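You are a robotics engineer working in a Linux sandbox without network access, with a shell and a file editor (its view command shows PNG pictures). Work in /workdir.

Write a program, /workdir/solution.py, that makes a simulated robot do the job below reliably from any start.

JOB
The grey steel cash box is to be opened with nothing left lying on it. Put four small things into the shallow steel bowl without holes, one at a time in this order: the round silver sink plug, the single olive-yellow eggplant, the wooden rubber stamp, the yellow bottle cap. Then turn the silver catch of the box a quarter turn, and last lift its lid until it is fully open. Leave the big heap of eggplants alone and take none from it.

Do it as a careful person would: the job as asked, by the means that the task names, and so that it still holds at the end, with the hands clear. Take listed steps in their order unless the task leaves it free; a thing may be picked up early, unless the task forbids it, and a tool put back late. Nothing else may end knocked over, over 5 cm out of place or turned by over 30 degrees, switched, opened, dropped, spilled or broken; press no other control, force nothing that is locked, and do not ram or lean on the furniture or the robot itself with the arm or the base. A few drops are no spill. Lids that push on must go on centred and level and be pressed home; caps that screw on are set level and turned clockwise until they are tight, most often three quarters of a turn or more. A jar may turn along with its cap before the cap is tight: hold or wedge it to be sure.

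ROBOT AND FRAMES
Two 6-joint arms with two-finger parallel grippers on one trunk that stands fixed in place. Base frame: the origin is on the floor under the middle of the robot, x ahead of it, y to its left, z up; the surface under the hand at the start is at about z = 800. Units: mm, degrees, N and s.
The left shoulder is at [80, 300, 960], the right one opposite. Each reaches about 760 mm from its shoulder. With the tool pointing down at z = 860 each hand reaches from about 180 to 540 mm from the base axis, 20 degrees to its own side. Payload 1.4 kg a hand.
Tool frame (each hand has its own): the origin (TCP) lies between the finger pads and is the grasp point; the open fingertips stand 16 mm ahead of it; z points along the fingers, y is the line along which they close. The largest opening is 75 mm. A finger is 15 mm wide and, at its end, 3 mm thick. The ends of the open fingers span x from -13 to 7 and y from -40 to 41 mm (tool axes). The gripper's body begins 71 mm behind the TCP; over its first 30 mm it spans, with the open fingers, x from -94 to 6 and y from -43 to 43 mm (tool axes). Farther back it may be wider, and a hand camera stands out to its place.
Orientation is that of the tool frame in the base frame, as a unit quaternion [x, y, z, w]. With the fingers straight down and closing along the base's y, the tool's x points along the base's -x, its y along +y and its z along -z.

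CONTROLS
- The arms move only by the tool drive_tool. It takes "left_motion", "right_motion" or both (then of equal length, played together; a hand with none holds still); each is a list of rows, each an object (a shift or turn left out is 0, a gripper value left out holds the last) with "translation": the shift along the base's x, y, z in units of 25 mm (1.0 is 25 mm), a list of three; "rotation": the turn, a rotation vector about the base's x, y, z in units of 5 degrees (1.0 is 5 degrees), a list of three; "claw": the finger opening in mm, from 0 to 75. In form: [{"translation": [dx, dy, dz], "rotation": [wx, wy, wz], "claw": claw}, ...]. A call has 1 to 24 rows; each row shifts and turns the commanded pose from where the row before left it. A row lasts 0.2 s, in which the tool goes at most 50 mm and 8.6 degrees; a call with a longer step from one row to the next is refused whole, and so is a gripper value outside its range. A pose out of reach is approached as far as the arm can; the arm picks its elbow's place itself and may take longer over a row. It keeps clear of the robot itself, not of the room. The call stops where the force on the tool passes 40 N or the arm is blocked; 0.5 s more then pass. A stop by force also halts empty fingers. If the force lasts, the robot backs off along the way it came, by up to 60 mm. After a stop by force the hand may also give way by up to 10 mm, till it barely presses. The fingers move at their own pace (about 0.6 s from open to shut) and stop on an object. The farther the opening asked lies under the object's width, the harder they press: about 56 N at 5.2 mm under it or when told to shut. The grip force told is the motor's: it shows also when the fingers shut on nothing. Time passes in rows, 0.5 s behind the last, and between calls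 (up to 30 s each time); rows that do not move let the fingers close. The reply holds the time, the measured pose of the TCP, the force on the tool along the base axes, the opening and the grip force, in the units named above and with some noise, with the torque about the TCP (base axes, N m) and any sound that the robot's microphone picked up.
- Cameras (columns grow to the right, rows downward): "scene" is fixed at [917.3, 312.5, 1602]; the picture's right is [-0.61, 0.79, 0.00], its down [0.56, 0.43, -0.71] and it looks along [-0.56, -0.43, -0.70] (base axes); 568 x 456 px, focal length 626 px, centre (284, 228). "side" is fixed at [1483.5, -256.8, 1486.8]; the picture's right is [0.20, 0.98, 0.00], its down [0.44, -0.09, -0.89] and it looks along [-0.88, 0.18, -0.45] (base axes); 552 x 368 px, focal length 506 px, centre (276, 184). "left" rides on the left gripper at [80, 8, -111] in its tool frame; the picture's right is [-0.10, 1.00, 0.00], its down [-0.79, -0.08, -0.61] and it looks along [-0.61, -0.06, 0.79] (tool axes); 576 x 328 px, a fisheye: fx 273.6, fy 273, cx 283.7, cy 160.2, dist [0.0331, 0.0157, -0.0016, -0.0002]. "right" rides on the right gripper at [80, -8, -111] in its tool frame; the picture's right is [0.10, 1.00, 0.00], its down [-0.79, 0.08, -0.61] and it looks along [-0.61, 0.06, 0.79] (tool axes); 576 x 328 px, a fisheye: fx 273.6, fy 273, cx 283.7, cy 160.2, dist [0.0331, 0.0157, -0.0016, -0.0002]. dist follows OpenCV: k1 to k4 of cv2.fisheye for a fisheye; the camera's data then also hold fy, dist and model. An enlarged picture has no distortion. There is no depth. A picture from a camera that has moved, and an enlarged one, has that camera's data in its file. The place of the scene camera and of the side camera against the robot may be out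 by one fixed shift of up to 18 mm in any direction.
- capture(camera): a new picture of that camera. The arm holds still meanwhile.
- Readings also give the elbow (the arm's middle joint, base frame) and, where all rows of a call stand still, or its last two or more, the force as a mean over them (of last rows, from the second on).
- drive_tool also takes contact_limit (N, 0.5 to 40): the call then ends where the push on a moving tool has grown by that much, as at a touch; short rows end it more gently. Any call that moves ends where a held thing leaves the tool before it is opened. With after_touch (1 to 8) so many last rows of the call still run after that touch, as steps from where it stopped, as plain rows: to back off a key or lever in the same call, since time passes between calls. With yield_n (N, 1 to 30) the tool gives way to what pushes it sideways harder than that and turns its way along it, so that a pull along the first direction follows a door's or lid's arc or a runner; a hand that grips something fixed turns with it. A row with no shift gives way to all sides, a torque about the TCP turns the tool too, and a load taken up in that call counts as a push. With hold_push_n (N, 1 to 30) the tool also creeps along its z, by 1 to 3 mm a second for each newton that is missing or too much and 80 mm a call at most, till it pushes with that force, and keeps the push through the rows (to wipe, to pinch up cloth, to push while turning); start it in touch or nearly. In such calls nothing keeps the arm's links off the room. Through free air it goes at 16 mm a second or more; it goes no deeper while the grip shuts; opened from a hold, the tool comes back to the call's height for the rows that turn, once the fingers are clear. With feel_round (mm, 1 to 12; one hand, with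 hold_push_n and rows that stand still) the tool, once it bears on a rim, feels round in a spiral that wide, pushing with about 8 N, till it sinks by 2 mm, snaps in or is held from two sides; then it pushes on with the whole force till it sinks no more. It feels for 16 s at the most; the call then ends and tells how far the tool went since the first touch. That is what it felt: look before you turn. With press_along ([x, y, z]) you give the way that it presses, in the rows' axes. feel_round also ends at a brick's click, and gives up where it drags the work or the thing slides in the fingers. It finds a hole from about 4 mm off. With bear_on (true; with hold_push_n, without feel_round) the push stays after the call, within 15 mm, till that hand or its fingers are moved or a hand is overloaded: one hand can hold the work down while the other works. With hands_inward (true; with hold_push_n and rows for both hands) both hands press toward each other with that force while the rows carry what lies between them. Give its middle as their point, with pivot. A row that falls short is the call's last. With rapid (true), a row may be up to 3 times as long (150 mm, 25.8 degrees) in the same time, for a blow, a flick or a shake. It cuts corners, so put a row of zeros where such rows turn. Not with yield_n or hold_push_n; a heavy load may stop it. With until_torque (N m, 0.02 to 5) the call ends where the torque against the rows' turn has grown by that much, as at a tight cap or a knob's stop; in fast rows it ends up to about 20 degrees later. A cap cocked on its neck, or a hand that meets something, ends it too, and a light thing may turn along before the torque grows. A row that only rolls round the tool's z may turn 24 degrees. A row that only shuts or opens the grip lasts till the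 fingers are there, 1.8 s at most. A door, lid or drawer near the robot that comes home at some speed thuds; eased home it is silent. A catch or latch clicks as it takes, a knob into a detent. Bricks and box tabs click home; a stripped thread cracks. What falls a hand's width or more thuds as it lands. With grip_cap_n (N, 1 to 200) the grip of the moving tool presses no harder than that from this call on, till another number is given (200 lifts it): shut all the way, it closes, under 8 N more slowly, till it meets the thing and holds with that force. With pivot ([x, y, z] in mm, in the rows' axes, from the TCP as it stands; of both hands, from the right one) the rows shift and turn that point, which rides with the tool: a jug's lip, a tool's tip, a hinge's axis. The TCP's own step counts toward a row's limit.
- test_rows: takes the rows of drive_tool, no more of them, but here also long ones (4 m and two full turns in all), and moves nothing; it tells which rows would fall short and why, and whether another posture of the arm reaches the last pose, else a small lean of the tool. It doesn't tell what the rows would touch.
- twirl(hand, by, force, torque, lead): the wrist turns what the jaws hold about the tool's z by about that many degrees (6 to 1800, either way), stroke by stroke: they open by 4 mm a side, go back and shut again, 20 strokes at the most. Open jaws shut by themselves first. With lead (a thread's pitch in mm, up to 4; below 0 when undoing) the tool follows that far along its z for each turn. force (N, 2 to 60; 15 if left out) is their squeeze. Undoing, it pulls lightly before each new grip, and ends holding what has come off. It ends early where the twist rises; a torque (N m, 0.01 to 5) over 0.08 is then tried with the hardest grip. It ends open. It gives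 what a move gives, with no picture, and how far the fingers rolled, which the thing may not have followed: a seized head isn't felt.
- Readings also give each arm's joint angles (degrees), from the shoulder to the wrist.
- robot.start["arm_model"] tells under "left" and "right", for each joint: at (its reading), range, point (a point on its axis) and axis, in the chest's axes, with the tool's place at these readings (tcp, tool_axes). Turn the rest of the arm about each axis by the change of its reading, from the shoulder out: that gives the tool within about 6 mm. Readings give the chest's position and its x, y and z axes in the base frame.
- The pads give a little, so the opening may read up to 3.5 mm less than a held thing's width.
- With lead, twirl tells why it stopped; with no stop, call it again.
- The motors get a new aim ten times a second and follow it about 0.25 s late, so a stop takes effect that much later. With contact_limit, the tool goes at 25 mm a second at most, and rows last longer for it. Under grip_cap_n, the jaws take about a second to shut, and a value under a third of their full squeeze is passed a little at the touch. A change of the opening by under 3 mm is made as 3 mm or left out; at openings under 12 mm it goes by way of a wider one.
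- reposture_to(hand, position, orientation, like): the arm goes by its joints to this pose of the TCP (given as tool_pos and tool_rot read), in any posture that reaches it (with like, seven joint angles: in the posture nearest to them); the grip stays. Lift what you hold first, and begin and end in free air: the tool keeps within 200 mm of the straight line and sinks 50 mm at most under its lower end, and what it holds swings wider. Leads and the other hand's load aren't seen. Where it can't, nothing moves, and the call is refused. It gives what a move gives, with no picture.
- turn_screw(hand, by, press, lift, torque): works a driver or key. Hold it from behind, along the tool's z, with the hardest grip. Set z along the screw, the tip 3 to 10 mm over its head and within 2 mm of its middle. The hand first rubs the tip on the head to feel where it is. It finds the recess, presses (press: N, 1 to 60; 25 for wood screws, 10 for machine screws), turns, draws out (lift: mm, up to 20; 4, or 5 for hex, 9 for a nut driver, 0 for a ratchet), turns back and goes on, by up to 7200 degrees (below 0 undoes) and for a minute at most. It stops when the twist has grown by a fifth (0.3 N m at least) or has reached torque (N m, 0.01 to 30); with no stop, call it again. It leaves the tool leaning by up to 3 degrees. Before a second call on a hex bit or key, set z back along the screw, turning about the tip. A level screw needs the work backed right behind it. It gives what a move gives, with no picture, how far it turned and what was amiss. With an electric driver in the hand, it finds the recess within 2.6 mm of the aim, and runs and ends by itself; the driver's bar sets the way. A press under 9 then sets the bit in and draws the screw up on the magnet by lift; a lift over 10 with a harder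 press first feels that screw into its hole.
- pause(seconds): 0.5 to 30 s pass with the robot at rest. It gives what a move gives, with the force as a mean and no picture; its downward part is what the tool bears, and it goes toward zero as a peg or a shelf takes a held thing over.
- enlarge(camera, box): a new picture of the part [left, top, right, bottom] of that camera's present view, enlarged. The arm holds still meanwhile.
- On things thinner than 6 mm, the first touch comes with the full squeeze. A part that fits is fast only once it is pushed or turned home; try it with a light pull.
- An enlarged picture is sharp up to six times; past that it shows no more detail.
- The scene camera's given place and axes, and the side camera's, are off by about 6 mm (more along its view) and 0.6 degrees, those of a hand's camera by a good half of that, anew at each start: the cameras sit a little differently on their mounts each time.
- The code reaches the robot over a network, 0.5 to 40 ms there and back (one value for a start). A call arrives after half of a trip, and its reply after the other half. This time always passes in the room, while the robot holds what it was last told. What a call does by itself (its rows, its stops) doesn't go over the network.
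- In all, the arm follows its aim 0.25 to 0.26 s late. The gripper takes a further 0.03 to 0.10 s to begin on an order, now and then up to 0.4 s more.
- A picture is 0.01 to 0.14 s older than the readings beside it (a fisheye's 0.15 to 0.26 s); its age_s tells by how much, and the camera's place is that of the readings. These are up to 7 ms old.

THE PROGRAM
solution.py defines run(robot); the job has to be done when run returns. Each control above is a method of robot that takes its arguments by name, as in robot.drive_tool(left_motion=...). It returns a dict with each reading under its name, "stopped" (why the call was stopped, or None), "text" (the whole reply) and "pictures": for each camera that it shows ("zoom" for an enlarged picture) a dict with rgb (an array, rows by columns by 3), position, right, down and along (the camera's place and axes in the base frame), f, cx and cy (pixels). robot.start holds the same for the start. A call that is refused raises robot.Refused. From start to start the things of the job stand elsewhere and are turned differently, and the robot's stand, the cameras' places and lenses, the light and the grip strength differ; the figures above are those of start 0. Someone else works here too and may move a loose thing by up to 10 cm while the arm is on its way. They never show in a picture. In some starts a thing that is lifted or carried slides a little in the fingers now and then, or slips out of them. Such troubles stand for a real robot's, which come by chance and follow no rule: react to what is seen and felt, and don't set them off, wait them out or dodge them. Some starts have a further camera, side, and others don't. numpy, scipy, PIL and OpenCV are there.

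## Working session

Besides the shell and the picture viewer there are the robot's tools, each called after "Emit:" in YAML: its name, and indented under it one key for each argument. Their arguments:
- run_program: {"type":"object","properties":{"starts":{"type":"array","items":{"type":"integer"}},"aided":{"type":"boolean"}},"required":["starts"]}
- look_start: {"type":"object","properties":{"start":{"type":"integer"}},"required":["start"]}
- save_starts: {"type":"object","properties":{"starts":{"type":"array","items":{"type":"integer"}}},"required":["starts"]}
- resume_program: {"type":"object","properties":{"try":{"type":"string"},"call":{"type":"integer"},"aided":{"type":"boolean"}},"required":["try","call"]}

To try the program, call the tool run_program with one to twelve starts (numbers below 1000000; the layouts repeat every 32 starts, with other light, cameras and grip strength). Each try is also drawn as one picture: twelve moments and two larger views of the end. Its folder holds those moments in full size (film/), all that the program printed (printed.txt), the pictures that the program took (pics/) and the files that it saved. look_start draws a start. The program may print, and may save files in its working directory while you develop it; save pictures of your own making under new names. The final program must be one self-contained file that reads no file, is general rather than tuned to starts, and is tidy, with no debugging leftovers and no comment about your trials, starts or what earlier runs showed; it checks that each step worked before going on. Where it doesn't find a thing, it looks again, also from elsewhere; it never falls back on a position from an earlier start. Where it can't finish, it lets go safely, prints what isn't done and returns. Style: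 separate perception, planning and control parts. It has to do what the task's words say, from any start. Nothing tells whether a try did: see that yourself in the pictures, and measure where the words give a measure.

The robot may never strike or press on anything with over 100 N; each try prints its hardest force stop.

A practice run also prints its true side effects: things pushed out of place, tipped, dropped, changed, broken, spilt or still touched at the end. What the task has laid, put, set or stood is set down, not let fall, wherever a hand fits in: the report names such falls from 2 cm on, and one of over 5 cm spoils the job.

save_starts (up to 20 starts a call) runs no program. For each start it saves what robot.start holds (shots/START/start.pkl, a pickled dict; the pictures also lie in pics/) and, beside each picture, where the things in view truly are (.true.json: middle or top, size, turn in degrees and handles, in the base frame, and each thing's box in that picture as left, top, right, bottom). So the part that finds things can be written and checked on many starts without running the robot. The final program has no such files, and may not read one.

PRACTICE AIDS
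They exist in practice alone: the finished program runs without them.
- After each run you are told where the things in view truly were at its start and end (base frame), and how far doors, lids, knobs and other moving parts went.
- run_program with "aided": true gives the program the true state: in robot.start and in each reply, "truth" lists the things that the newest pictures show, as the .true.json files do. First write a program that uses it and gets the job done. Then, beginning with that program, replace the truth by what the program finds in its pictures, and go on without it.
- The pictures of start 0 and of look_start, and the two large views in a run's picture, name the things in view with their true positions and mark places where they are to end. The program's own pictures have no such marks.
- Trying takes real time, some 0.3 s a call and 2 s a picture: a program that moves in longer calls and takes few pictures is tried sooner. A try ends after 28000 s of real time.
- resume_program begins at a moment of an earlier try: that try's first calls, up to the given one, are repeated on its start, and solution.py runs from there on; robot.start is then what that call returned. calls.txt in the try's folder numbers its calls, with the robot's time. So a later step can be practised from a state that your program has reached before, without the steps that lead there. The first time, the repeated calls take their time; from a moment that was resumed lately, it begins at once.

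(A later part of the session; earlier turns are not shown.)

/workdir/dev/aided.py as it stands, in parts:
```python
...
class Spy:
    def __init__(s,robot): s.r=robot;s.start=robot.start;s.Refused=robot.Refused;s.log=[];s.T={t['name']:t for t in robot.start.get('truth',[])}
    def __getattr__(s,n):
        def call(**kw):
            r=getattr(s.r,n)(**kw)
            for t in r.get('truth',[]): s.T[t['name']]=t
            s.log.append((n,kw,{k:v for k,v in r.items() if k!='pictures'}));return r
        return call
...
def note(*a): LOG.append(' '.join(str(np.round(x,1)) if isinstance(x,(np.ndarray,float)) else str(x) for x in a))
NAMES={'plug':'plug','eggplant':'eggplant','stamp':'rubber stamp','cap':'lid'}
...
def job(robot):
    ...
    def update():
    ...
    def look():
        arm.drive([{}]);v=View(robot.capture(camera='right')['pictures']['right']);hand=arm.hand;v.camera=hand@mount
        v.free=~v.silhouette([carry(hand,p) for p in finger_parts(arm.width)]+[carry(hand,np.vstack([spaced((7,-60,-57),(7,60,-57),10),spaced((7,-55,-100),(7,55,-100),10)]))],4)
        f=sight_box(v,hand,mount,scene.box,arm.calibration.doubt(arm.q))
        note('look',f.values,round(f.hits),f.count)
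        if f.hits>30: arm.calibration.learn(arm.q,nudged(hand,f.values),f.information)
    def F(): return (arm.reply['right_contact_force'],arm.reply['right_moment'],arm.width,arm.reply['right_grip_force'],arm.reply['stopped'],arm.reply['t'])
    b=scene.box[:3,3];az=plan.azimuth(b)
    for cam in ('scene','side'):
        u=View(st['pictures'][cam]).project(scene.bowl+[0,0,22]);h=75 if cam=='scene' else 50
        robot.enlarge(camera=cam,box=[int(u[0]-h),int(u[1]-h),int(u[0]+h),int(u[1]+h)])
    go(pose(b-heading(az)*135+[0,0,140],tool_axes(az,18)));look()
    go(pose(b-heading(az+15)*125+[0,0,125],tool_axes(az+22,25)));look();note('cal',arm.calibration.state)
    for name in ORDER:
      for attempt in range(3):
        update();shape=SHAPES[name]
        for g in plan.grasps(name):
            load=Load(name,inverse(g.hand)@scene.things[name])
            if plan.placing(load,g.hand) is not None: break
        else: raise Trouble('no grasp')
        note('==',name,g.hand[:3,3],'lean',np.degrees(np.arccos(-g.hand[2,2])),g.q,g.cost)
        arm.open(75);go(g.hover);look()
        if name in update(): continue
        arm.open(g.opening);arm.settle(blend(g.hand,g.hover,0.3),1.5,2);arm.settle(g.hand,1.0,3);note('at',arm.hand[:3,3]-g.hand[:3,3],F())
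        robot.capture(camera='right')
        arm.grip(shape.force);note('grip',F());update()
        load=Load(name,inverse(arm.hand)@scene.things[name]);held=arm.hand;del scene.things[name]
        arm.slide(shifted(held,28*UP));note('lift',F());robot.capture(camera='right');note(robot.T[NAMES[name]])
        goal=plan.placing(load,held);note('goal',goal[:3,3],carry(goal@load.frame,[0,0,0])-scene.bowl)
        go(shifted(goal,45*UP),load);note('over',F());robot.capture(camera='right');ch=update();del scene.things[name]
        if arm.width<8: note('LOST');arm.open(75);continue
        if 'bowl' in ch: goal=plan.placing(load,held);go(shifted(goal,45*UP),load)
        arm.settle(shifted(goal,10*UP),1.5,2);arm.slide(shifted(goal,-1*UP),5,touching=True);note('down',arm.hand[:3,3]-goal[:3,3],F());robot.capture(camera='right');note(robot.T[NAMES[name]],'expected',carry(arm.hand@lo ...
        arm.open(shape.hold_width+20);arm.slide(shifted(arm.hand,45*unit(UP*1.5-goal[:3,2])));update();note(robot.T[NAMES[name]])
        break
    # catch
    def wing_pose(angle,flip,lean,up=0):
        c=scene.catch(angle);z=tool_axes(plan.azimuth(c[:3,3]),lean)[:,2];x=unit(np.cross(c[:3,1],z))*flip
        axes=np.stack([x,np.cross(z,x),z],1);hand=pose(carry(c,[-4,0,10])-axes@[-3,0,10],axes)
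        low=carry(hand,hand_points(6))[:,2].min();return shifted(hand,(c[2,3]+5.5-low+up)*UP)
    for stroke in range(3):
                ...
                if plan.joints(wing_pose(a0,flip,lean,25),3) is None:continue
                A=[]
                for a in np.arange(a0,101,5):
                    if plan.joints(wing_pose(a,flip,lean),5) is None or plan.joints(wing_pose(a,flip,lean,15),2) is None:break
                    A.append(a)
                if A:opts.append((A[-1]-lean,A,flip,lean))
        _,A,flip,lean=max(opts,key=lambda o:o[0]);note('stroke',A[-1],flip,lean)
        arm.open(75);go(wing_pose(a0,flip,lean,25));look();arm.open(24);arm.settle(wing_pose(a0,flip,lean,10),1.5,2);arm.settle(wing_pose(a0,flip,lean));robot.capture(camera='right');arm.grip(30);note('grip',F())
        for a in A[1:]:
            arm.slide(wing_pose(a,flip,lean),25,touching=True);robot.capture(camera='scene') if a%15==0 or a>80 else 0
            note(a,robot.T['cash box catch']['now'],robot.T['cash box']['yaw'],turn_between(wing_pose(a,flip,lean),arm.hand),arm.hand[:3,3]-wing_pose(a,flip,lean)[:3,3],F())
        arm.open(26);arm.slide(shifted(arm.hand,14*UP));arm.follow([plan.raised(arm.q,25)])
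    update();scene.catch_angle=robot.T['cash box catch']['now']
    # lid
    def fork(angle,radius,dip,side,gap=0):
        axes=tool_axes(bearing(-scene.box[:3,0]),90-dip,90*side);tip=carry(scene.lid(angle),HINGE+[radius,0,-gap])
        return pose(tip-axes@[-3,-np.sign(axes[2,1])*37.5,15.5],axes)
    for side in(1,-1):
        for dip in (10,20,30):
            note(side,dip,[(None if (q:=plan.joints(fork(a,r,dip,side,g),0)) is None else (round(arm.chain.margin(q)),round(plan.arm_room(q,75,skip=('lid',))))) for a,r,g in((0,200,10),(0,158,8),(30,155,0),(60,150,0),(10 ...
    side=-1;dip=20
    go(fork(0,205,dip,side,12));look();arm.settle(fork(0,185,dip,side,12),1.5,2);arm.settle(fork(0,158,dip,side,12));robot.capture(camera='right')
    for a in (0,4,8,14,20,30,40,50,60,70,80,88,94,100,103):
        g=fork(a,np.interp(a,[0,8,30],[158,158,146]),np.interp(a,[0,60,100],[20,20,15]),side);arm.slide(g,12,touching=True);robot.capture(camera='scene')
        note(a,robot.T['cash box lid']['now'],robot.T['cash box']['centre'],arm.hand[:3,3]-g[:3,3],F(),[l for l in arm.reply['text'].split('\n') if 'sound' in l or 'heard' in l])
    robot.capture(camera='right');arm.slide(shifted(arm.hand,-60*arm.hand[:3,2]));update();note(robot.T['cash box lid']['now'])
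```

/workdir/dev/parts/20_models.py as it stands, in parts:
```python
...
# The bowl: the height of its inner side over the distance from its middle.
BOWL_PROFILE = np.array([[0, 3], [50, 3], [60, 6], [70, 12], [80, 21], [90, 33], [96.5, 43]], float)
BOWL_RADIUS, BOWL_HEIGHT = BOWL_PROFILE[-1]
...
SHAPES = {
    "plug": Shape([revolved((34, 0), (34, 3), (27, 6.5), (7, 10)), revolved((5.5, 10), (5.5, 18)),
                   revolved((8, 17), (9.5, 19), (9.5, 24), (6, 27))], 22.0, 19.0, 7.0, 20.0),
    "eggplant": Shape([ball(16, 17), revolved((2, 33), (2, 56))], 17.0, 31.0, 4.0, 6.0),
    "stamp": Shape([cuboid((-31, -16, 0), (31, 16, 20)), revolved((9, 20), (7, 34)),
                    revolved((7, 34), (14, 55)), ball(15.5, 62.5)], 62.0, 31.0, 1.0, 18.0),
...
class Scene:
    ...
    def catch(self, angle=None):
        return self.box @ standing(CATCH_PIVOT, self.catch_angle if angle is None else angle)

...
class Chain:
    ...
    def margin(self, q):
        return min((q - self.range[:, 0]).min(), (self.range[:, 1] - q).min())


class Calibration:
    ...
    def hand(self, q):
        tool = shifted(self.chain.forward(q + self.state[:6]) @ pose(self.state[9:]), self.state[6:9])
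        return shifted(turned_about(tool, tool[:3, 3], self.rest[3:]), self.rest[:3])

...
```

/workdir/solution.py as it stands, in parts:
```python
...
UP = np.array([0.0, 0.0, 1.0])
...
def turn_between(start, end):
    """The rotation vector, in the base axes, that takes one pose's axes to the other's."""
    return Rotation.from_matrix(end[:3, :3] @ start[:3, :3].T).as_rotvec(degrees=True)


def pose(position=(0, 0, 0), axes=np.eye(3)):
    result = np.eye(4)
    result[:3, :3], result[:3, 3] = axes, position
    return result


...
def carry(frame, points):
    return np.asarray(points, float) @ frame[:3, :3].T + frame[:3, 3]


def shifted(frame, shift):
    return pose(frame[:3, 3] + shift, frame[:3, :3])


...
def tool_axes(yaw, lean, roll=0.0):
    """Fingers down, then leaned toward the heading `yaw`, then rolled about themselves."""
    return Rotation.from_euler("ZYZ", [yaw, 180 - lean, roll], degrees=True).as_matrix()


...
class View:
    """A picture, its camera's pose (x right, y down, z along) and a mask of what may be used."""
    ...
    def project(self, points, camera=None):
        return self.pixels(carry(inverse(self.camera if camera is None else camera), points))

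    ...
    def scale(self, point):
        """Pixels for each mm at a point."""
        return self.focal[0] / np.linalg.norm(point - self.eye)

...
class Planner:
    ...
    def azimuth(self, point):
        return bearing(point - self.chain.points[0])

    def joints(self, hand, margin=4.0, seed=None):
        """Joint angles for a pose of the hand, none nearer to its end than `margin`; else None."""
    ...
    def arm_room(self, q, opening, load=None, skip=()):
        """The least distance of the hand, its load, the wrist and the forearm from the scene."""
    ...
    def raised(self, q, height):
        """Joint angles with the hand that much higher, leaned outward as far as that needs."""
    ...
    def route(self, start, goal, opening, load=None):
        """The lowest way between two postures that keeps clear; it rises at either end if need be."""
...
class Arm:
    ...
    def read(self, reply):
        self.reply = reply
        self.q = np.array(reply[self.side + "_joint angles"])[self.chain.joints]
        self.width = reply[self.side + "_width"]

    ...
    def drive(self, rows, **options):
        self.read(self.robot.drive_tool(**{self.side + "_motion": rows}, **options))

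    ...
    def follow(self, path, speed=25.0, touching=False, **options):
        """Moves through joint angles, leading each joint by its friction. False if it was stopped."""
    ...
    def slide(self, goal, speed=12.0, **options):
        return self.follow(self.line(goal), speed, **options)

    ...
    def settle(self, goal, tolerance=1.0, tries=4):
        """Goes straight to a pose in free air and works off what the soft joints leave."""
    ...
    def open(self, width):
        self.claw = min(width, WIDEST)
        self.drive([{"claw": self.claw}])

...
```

View /workdir/v/a.png

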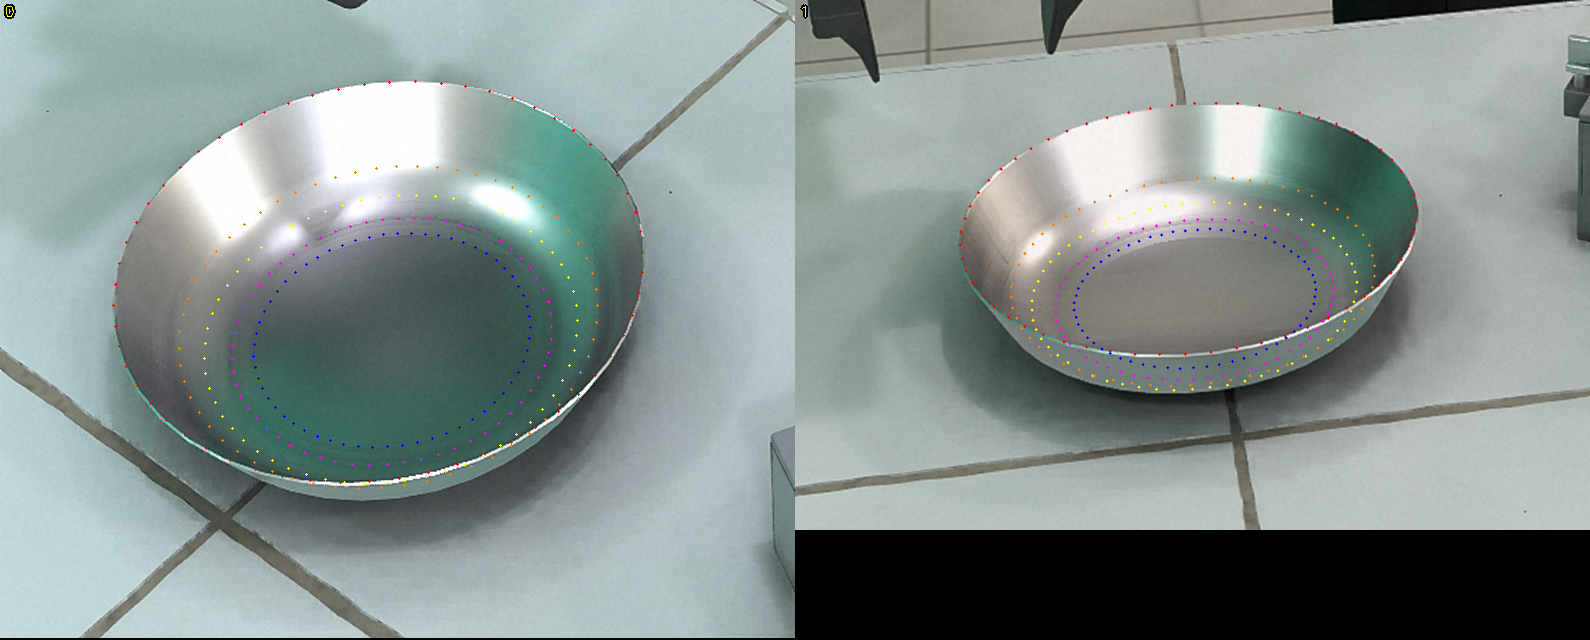

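```bash
cd /workdir; python3 - <<'E'
p='dev/parts/20_models.py';s=open(p).read()
s=s.replace("[[0, 3], [50, 3], [60, 6], [70, 12], [80, 21], [90, 33], [96.5, 43]]","[[0, 3.7], [58, 3.7], [65, 5], [71, 8], [78, 14.5], [97, 43]]")
open(p,'w').write(s)
p='dev/aided.py';s=open(p).read()
s=s.replace("""s.T={t['name']:t for t in robot.start.get('truth',[])}""","""s.T={};s.take(robot.start)
    def take(s,r):
        for t in r.get('truth',[]):
            if t['name']!='eggplant' or t['centre'][0]<760: s.T[t['name']]=t""")
s=s.replace("""            for t in r.get('truth',[]): s.T[t['name']]=t
            s.log.append((n,kw,{k:v for k,v in r.items() if k!='pictures'}));return r""","""            s.take(r)
            s.log.append((n,kw,{k:v for k,v in r.items() if k!='pictures'},dict(s.T)));return r""")
s=s.replace("""    for cam in ('scene','side'):
        u=View(st['pictures'][cam]).project(scene.bowl+[0,0,22]);h=75 if cam=='scene' else 50
        robot.enlarge(camera=cam,box=[int(u[0]-h),int(u[1]-h),int(u[0]+h),int(u[1]+h)])
""","""    def zoom(p,r,cam='scene'):
        if cam not in st['pictures']: return
        v=View(st['pictures'][cam]);u=v.project(p);h=r*v.scale(p);lo=np.clip(u-h,0,v.size-20);hi=np.clip(u+h,20,v.size)
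        robot.enlarge(camera=cam,box=[int(a) for a in (*lo,*hi)])
    arm.slide(shifted(arm.hand,[-40,0,90]),25);q=arm.q.copy();q[0]-=45;arm.follow([q],35)
    for cam in ('scene','side'): zoom(b+[0,0,50],150,cam);zoom(scene.bowl+[0,0,22],125,cam)
""")
s=s.replace("""        update();shape=SHAPES[name]
""","""        update();shape=SHAPES[name]
        if robot.T[NAMES[name]]['tilt']>30 and name!='eggplant': note('TOPPLED',robot.T[NAMES[name]]);zoom(np.array(robot.T[NAMES[name]]['centre']),100);break
""")
s=s.replace("arm.settle(shifted(goal,10*UP),1.5,2);arm.slide(shifted(goal,-1*UP),5,touching=True)","arm.settle(shifted(goal,12*UP),1.5,2);arm.slide(shifted(goal,2.5*UP),6,touching=True)")
s=s.replace("if arm.width<8: note('LOST');","if arm.width<8: note('LOST',robot.T[NAMES[name]]);")
s=s.replace("""    # catch
""","""    # catch
    update();zoom(scene.box[:3,3]+[0,0,50],150);zoom(scene.bowl+[0,0,22],125)
    lp=Planner(left,scene);spot=carry(scene.box,[-48,-66,67]);press=pose(spot-tool_axes(lp.azimuth(spot),22)@[0,0,15.5],tool_axes(lp.azimuth(spot),22))
    parked=left.q.copy();left.open(75);left.follow(lp.route(left.q,lp.joints(shifted(press,35*UP)),75),30);robot.capture(camera='left');left.open(20);left.settle(shifted(press,25*UP),2,2)
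    left.drive([{}]*20,hold_push_n=18,bear_on=True,press_along=[0,0,-1]);note('press',left.hand[:3,3]-press[:3,3],left.reply['left_contact_force'],left.reply['text'][-300:]);update()
""")
s=s.replace("""        for a in A[1:]:
            arm.slide(wing_pose(a,flip,lean),25,touching=True);robot.capture(camera='scene') if a%15==0 or a>80 else 0
            note(a,robot.T['cash box catch']['now'],robot.T['cash box']['yaw'],turn_between(wing_pose(a,flip,lean),arm.hand),arm.hand[:3,3]-wing_pose(a,flip,lean)[:3,3],F())
        arm.open(26);arm.slide(shifted(arm.hand,14*UP));arm.follow([plan.raised(arm.q,25)])
""","""        for a in [a for a in A[1:] if a-a0<16 or a>84 or a%30==0 or a==A[-1]]:
            arm.slide(wing_pose(a,flip,lean),25,touching=True);robot.capture(camera='scene')
            note(a,robot.T['cash box catch']['now'],robot.T['cash box']['yaw'],turn_between(wing_pose(a,flip,lean),arm.hand),arm.hand[:3,3]-wing_pose(a,flip,lean)[:3,3],F(),arm.reply['left_contact_force'])
            if robot.T['cash box catch']['now']>89.5: break
        arm.open(26);arm.slide(shifted(arm.hand,14*UP));arm.follow([plan.raised(arm.q,25)]);arm.open(75);robot.capture(camera='right')
    left.aim=left.q+left.sag;left.slide(shifted(left.hand,50*UP),touching=True);left.slide(shifted(left.hand,20*UP));left.follow(lp.route(left.q,parked,20),30)
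    zoom(scene.catch()[:3,3],50)
""")
s=s.replace("""    side=-1;dip=20
""","""    dip=20;side=max((1,-1),key=lambda side:min(-99 if (q:=plan.joints(fork(a,r,dip,side,g),0)) is None else min(arm.chain.margin(q),plan.arm_room(q,75,skip=('lid','box','catch'))) for a,r,g in((0,205,12),(0,158,8),(30,155,0),(60,150,0),(100,150,0))));note('side',side)
""")
s=s.replace("for a in (0,4,8,14,20,30,40,50,60,70,80,88,94,100,103):","for a in (0,4,8,14,25,45,65,80,88,94,100,103):")
s=s.replace("robot.T['cash box']['centre'],arm.hand","robot.T['cash box']['centre'],robot.T['cash box']['tilt'],arm.hand")
s=s.replace("update();note(robot.T['cash box lid']['now'])","update();note(robot.T['cash box lid']['now']);robot.capture(camera='right');zoom(scene.box[:3,3]+[0,0,100],200);print('catch',robot.T['cash box catch']['now'],'lid',robot.T['cash box lid']['now'])")
open(p,'w').write(s)
E
cat dev/parts/[1-5]*.py dev/aided.py > solution.py; python3 -c "import solution"
```

```text
(no output)
```

Emit:
run_program:
  starts: [1,2]
  aided: true

```text
start 1: the program ran to its end; ended at 239 s after 230 calls; force stops 0; side effects: none; picture: runs/006_start1/film.png
truly, at the start (base frame, mm): plug middle [461.0, -22.0, 880.0], turned -1.0 degrees; scale bowl middle [575.0, -255.0, 822.0], turned -145.0 degrees; eggplant middle [487.0, 96.0, 894.0], turned -121.0 degrees; rubber stamp middle [555.0, 52.0, 906.0], turned -120.0 degrees; lid middle [442.0, 46.0, 873.0], turned -90.0 degrees; cash box catch middle [507.0, -68.0, 873.0], turned to 0.0 degrees (shut 0.0, open 90.0); cash box lid middle [489.0, 28.0, 865.0], turned to -0.0 degrees (shut 0.0, open 100.0); cash box middle [487.0, 24.0, 834.0], turned -120.0 degrees
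truly, at the end (base frame, mm): plug middle [569.0, -228.0, 817.0], turned -31.0 degrees; scale bowl middle [575.0, -255.0, 822.0], turned -145.0 degrees; eggplant middle [621.0, -276.0, 816.0], turned 161.0 degrees; rubber stamp middle [570.0, -280.0, 843.0], turned -169.0 degrees; lid middle [524.0, -252.0, 813.0], turned -147.0 degrees; cash box catch middle [498.0, -72.0, 873.0], turned to 90.0 degrees (shut 0.0, open 90.0); cash box lid middle [537.0, 108.0, 940.0], turned to 100.0 degrees (shut 0.0, open 100.0); cash box middle [488.0, 24.0, 834.0], turned -120.0 degrees
truly, parts that move: cash box catch turns from 0 (shut) to 90 (open) degrees: 0 at the start, 0 to 90 on the way, 90 at the end; cash box lid turns from 0 (shut) to 100 (open) degrees: -0 at the start, -0 to 100 on the way, 100 at the end
catch 90.0 lid 100.0

start 2: the program ran to its end; ended at 238 s after 230 calls; force stops 0; side effects: none; picture: runs/006_start2/film.png
truly, at the start (base frame, mm): plug middle [497.0, 32.0, 880.0], turned -90.0 degrees; scale bowl middle [565.0, -188.0, 822.0], turned 8.0 degrees; eggplant middle [487.0, 146.0, 894.0], turned -121.0 degrees; rubber stamp middle [555.0, 102.0, 906.0], turned -120.0 degrees; lid middle [442.0, 96.0, 873.0], turned -90.0 degrees; cash box catch middle [507.0, -18.0, 873.0], turned to 0.0 degrees (shut 0.0, open 90.0); cash box lid middle [489.0, 78.0, 865.0], turned to -0.0 degrees (shut 0.0, open 100.0); cash box middle [487.0, 74.0, 834.0], turned -120.0 degrees
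truly, at the end (base frame, mm): plug middle [548.0, -163.0, 817.0], turned -130.0 degrees; scale bowl middle [565.0, -188.0, 822.0], turned 8.0 degrees; eggplant middle [605.0, -173.0, 831.0], turned -155.0 degrees; rubber stamp middle [577.0, -214.0, 843.0], turned -145.0 degrees; lid middle [517.0, -209.0, 813.0], turned -102.0 degrees; cash box catch middle [498.0, -18.0, 873.0], turned to 90.0 degrees (shut 0.0, open 90.0); cash box lid middle [539.0, 162.0, 940.0], turned to 100.0 degrees (shut 0.0, open 100.0); cash box middle [489.0, 77.0, 834.0], turned -120.0 degrees
truly, parts that move: cash box catch turns from 0 (shut) to 90 (open) degrees: 0 at the start, 0 to 90 on the way, 90 at the end; cash box lid turns from 0 (shut) to 100 (open) degrees: -0 at the start, -0 to 100 on the way, 100 at the end
catch 90.0 lid 100.0
```

```bash
cd /workdir; for s in 1 2; do sed -n '/^press/,$p' runs/006_start$s/log.txt | cut -c1-230; done; grep -h -e moved -e LOST runs/006_start*/log.txt
```

```text
press [ 6.5 -2.3 -1.7] [-4.1, 1.2, 18.2] dth: 52.1
right_grip_force: 0.1
right_joint angles: [7.9, 38.2, 0.0, 75.9, 49.8, 98.3, 18.5]
right_elbow: [242.1, -274.7, 1167.1]
left joints allow a turn about the tool's z of: [120.0, -120.0]
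chest position: [-0.3, -0.1, 959.9]
chest axes: [[1.0, 0.0, 0.0005], [0.0, 1.0, 0.0], [-0.0005, 0.0, 1.0]]
catch 0.0
stroke 80.0 -1 12
look [-0.9  0.6  0.6  0.2 -0.  -0.2] 121 155
grip ([0.7, 0.0, 0.1], [0.1, 0.17, -0.04], 7.9, 27.2, None, 161.2)
5.0 0.5 -120.0 [ 0.7  0.3 -2.8] [-1.5 -0.8 -1. ] ([5.6, 2.8, 0.6], [0.1, 0.27, -0.37], 8.0, 27.5, None, 162.5) [-7.0, 2.2, 19.4]
10.0 9.7 -120.0 [ 0.2  0.3 -0.5] [-1.1 -1.7 -0.6] ([12.2, 5.1, 2.0], [0.12, 0.43, 0.04], 7.8, 26.7, None, 164.1) [-5.5, 2.6, 19.0]
15.0 14.3 -120.0 [ 0.2  0.6 -0.8] [-1.2 -1.9 -0.6] ([6.2, 1.9, 1.8], [0.15, 0.29, -0.06], 8.0, 27.4, None, 165.4) [-5.8, 1.7, 19.2]
30.0 29.7 -120.0 [ 0.1  0.1 -0.5] [-0.7 -2.5 -0.4] ([7.1, 4.1, 1.8], [0.02, 0.41, -0.02], 8.4, 30.1, None, 167.1) [-6.3, 2.8, 19.0]
60.0 59.5 -120.0 [ 0.  -0.8 -0.9] [ 1.5 -2.4  3.4] ([5.9, 2.6, 0.9], [0.05, 0.31, -0.07], 5.2, 31.9, None, 169.5) [-5.7, 2.5, 19.3]
80.0 80.7 -120.0 [-0.  -0.8 -0.7] [ 1.7 -2.7  3. ] ([5.5, 4.6, 1.8], [-0.2, 0.27, -0.07], 5.0, 30.6, None, 171.4) [-5.5, 2.2, 20.1]
catch 80.8
stroke 100.8 1 8
look [ 0.   1.2  0.3 -0.2 -0.   0.4] 47 80
grip ([-2.8, -1.1, 0.4], [-0.26, 0.19, 0.0], 7.8, 34.9, None, 194.7)
85.8 85.0 -120.0 [-0.8  0.3 -0.4] [-2.2  0.  -1.3] ([-7.8, -3.2, 0.4], [-0.25, 0.23, -0.08], 7.5, 32.7, None, 196.0) [-5.8, 2.5, 18.8]
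90.8 90.0 -120.0 [-0.3  0.1 -0.5] [-0.5 -1.2 -0.4] ([-13.5, -6.3, 0.5], [-0.35, -0.04, -0.16], 4.5, 31.8, None, 197.3) [-6.6, 1.4, 19.6]
catch 90.0
1 10 [(17, 33), (20, 6), (39, 59), (38, 104), (36, 133)]
1 20 [(38, 43), (44, 6), (47, 65), (44, 118), (41, 147)]
1 30 [(45, 45), (53, 6), (52, 68), (49, 128), (44, 148)]
-1 10 [(3, 39), (9, 6), (20, 64), (20, 101), (22, 133)]
-1 20 [(12, 45), (14, 6), (15, 68), (16, 113), (18, 147)]
-1 30 [(7, 45), (10, 6), (11, 69), (13, 126), (16, 148)]
side 1
look [ 0.4  0.9  0.9 -0.2 -0.1  0. ] 64 112
0 0.5 [488.0, 24.0, 834.0] 0 [ 0.2  0.7 -1. ] ([1.0, 0.5, -2.6], [0.04, -0.1, 0.05], 75.0, 0.0, None, 222.0) []
4 4.2 [488.0, 24.0, 834.0] 0 [-1.4 -0.9 -1. ] ([0.7, 0.8, -3.8], [0.03, -0.12, 0.02], 75.0, 0.1, None, 222.7) []
8 7.3 [488.0, 24.0, 834.0] 0 [-2.5 -0.6 -2.3] ([-0.2, -0.6, -2.5], [0.02, -0.1, 0.02], 75.0, 0.1, None, 223.4) []
14 11.4 [488.0, 24.0, 834.0] 0 [-2.1 -1.7 -6.1] ([-0.8, -1.2, -3.4], [0.0, -0.12, 0.05], 75.0, 0.1, None, 224.8) []
25 21.3 [488.0, 24.0, 834.0] 0 [-1.4 -2.8 -7.3] ([0.0, -2.0, -2.8], [-0.08, -0.02, 0.06], 75.0, 0.1, None, 226.3) []
45 42.8 [488.0, 24.0, 834.0] 0 [-1.4 -0.4 -5. ] ([-1.8, -0.5, -0.8], [0.02, -0.07, 0.03], 75.0, 0.0, None, 228.2) []
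65 65.0 [488.0, 24.0, 834.0] 0 [-1.1 -0.2 -0.9] ([-4.8, -3.6, -0.7], [-0.02, -0.03, 0.05], 75.0, 0.0, None, 230.2) []
80 80.4 [488.0, 24.0, 834.0] 0 [-2.1  0.1  0.6] ([-5.1, -4.1, -2.0], [0.0, -0.02, 0.05], 75.0, 0.1, None, 231.9) []
88 89.1 [488.0, 24.0, 834.0] 0 [-0.2  0.   5.5] ([1.7, -0.4, 0.4], [-0.06, 0.04, 0.05], 75.0, 0.0, None, 233.4) []
94 100.0 [488.0, 24.0, 834.0] 0 [-1.2 -0.5  1.3] ([-5.2, -4.3, -1.0], [-0.02, 0.0, 0.05], 75.0, 0.2, None, 234.8) []
100 100.0 [488.0, 24.0, 834.0] 0 [-1.3 -1.8  3.1] ([-6.4, -5.1, -1.3], [-0.03, -0.06, 0.01], 75.0, 0.2, None, 236.1) []
103 100.0 [489.0, 25.0, 836.0] 2 [-1.6 -2.5  3. ] ([-8.2, -7.2, -1.0], [-0.03, -0.08, 0.05], 75.0, 0.1, None, 236.8) []
100.0
press [ 1.6 -1.2 -4.4] [-3.4, 2.6, 18.6] dth: 51.9
right_grip_force: 0.1
right_joint angles: [9.1, 33.7, 0.0, 85.9, 41.0, 81.6, -21.6]
right_elbow: [224.0, -274.0, 1180.1]
left joints allow a turn about the tool's z of: [120.0, -120.0]
chest position: [-0.3, 0.1, 959.9]
chest axes: [[1.0, 0.0, 0.0005], [0.0, 1.0, 0.0], [-0.0005, 0.0, 1.0]]
catch 0.0
stroke 85.0 -1 20
look [-1.2  0.2  0.4  0.3 -0.1 -0.2] 142 156
grip ([-4.6, -4.5, 0.0], [0.05, -0.01, 0.16], 3.9, 28.9, None, 158.7)
5.0 0.6 -120.0 [ 0.5  0.2 -1.4] [-1.4 -0.7  5.1] ([5.5, 3.2, 2.3], [0.14, 0.17, -0.27], 3.9, 29.8, None, 160.0) [-6.0, 1.1, 18.6]
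10.0 8.4 -120.0 [ 0.1 -0.2  0.1] [-1.4 -0.6  5.3] ([7.7, 5.0, 2.9], [0.14, 0.09, 0.0], 3.9, 29.7, None, 160.8) [-5.4, 2.9, 19.4]
15.0 12.4 -120.0 [ 0.4  0.1 -0.2] [-1.  -0.7  5. ] ([10.9, 5.9, 2.4], [0.08, 0.21, -0.03], 3.9, 30.2, None, 161.5) [-4.7, 2.3, 19.1]
30.0 27.5 -120.0 [ 0.2  0.5 -0.2] [-1.5 -0.2  4.4] ([-0.2, -1.3, 0.7], [0.13, 0.11, -0.01], 4.3, 31.7, None, 163.3) [-5.6, 2.4, 19.9]
60.0 59.6 -120.0 [ 0.2  0.1 -0.3] [-1.8 -0.6  6.2] ([6.7, 5.9, 2.7], [0.02, 0.15, -0.12], 4.3, 31.8, None, 165.8) [-5.6, 3.2, 18.7]
85.0 86.9 -120.0 [-0.3 -0.2 -0.4] [-1.8 -2.8  6.6] ([4.6, 5.4, 3.7], [-0.01, 0.07, -0.07], 3.9, 29.2, None, 168.0) [-5.7, 2.4, 19.1]
catch 86.9
stroke 96.9 1 16
look [-0.1  1.7  0.8 -0.3 -0.2  0.4] 57 88
grip ([-2.1, -1.4, -0.2], [-0.05, -0.04, 0.02], 4.7, 29.2, None, 191.7)
91.9 90.0 -120.0 [ 0.1  0.5 -1.4] [-0.8  0.7  2.8] ([-8.4, -3.3, -0.4], [-0.11, 0.05, -0.29], 4.7, 30.1, None, 193.0) [-6.0, 2.4, 19.5]
catch 90.0
1 10 [(23, 22), (28, 6), (35, 59), (34, 104), (33, 133)]
1 20 [(45, 35), (42, 6), (41, 65), (40, 118), (37, 147)]
1 30 [(50, 45), (48, 6), (46, 68), (44, 128), None]
-1 10 [(13, 39), (19, 7), (23, 64), (24, 101), (25, 133)]
-1 20 [(17, 45), (19, 6), (19, 68), (20, 114), (22, 147)]
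-1 30 [(13, 45), (15, 6), (16, 69), (18, 126), (20, 148)]
side 1
look [-1.4 -0.4  1.7 -0.1  0.2  0. ] 69 112
0 0.0 [488.0, 74.0, 834.0] 0 [-0.7  1.1 -2.8] ([-0.4, -0.7, -2.8], [0.07, -0.07, 0.01], 74.9, 0.0, None, 219.2) []
4 3.1 [488.0, 74.0, 834.0] 0 [ 0.8 -1.  -4.3] ([-0.9, 0.4, -4.1], [0.05, -0.1, -0.01], 74.9, 0.0, None, 220.6) []
8 6.6 [488.0, 74.0, 834.0] 0 [-1.4  0.4 -4.9] ([-1.4, -1.0, -4.0], [-0.02, -0.07, 0.0], 74.9, 0.0, None, 221.9) []
14 11.5 [488.0, 74.0, 834.0] 0 [-1.  -0.8 -6.7] ([-1.3, -2.4, -2.7], [0.0, -0.05, 0.03], 74.9, 0.1, None, 223.3) []
25 21.3 [489.0, 77.0, 834.0] 0 [-2.2 -0.4 -6.2] ([-1.4, -2.3, -3.0], [0.06, -0.12, 0.05], 74.9, 0.0, None, 224.8) []
45 43.0 [489.0, 77.0, 834.0] 0 [-1.9  1.2 -1.7] ([-4.3, -3.5, -1.4], [0.02, -0.03, 0.07], 74.9, 0.0, None, 226.6) []
65 63.9 [489.0, 77.0, 834.0] 0 [-1.6  0.9  0.7] ([-7.9, -5.7, -2.0], [0.03, -0.08, 0.05], 74.9, 0.0, None, 228.6) []
80 78.5 [489.0, 77.0, 834.0] 0 [-2.7  0.1  0.3] ([-6.1, -4.4, -0.3], [-0.06, 0.01, 0.05], 74.9, 0.1, None, 230.3) []
88 87.6 [489.0, 77.0, 834.0] 0 [-1.6  1.7  4.7] ([2.9, -0.5, 0.5], [-0.05, 0.06, 0.05], 74.9, 0.0, None, 231.7) []
94 93.9 [489.0, 77.0, 834.0] 0 [-1.4  1.2  2.8] ([-9.9, -7.2, -1.0], [0.04, -0.11, -0.01], 74.9, 0.1, None, 233.1) []
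100 100.0 [489.0, 77.0, 834.0] 0 [-0.7  1.2  4.9] ([-6.7, -6.1, -0.8], [0.03, -0.09, 0.06], 74.9, 0.1, None, 234.4) []
103 100.0 [489.0, 78.0, 836.0] 2 [-1.3  0.3  6.5] ([6.4, 3.2, 2.6], [-0.16, 0.1, 0.08], 74.9, 0.0, None, 235.3) []
   moved box [491.   79.2 800. ] [492.   82.2 800. ]  t 237.7
100.0
   moved plug [461.  -22.  866.5] [459.  -20.  867.5] 0 t 30.0
   moved eggplant [ 623. -276.  790.] [ 621. -276.  789.] 106 t 79.7
   moved stamp [555.  52. 867.] [554.  54. 867.] 0 t 89.7
   moved stamp [555. 102. 867.] [554. 104. 867.] 0 t 89.1
   moved box [491.   79.2 800. ] [492.   82.2 800. ]  t 237.7
```

View /workdir/runs/006_start1/film.png

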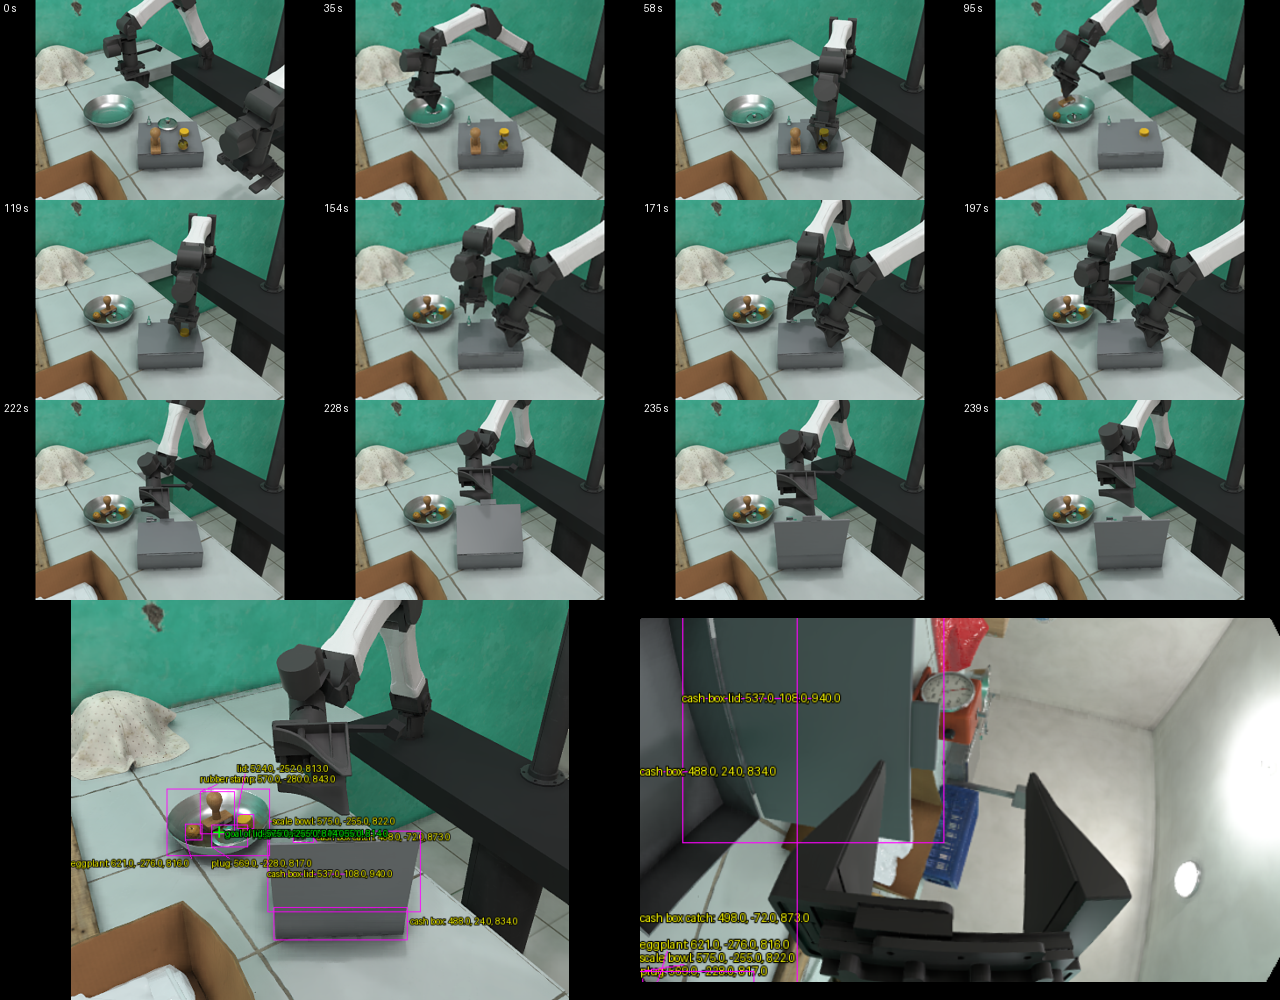

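```bash
cd /workdir; sed -i 's/for a in (0,4,8,14,25,45,65,80,88,94,100,103):/for a in (0,8,25,45,65,85,94,100):/' dev/aided.py; cat dev/parts/[1-5]*.py dev/aided.py > solution.py
```

```text
(no output)
```

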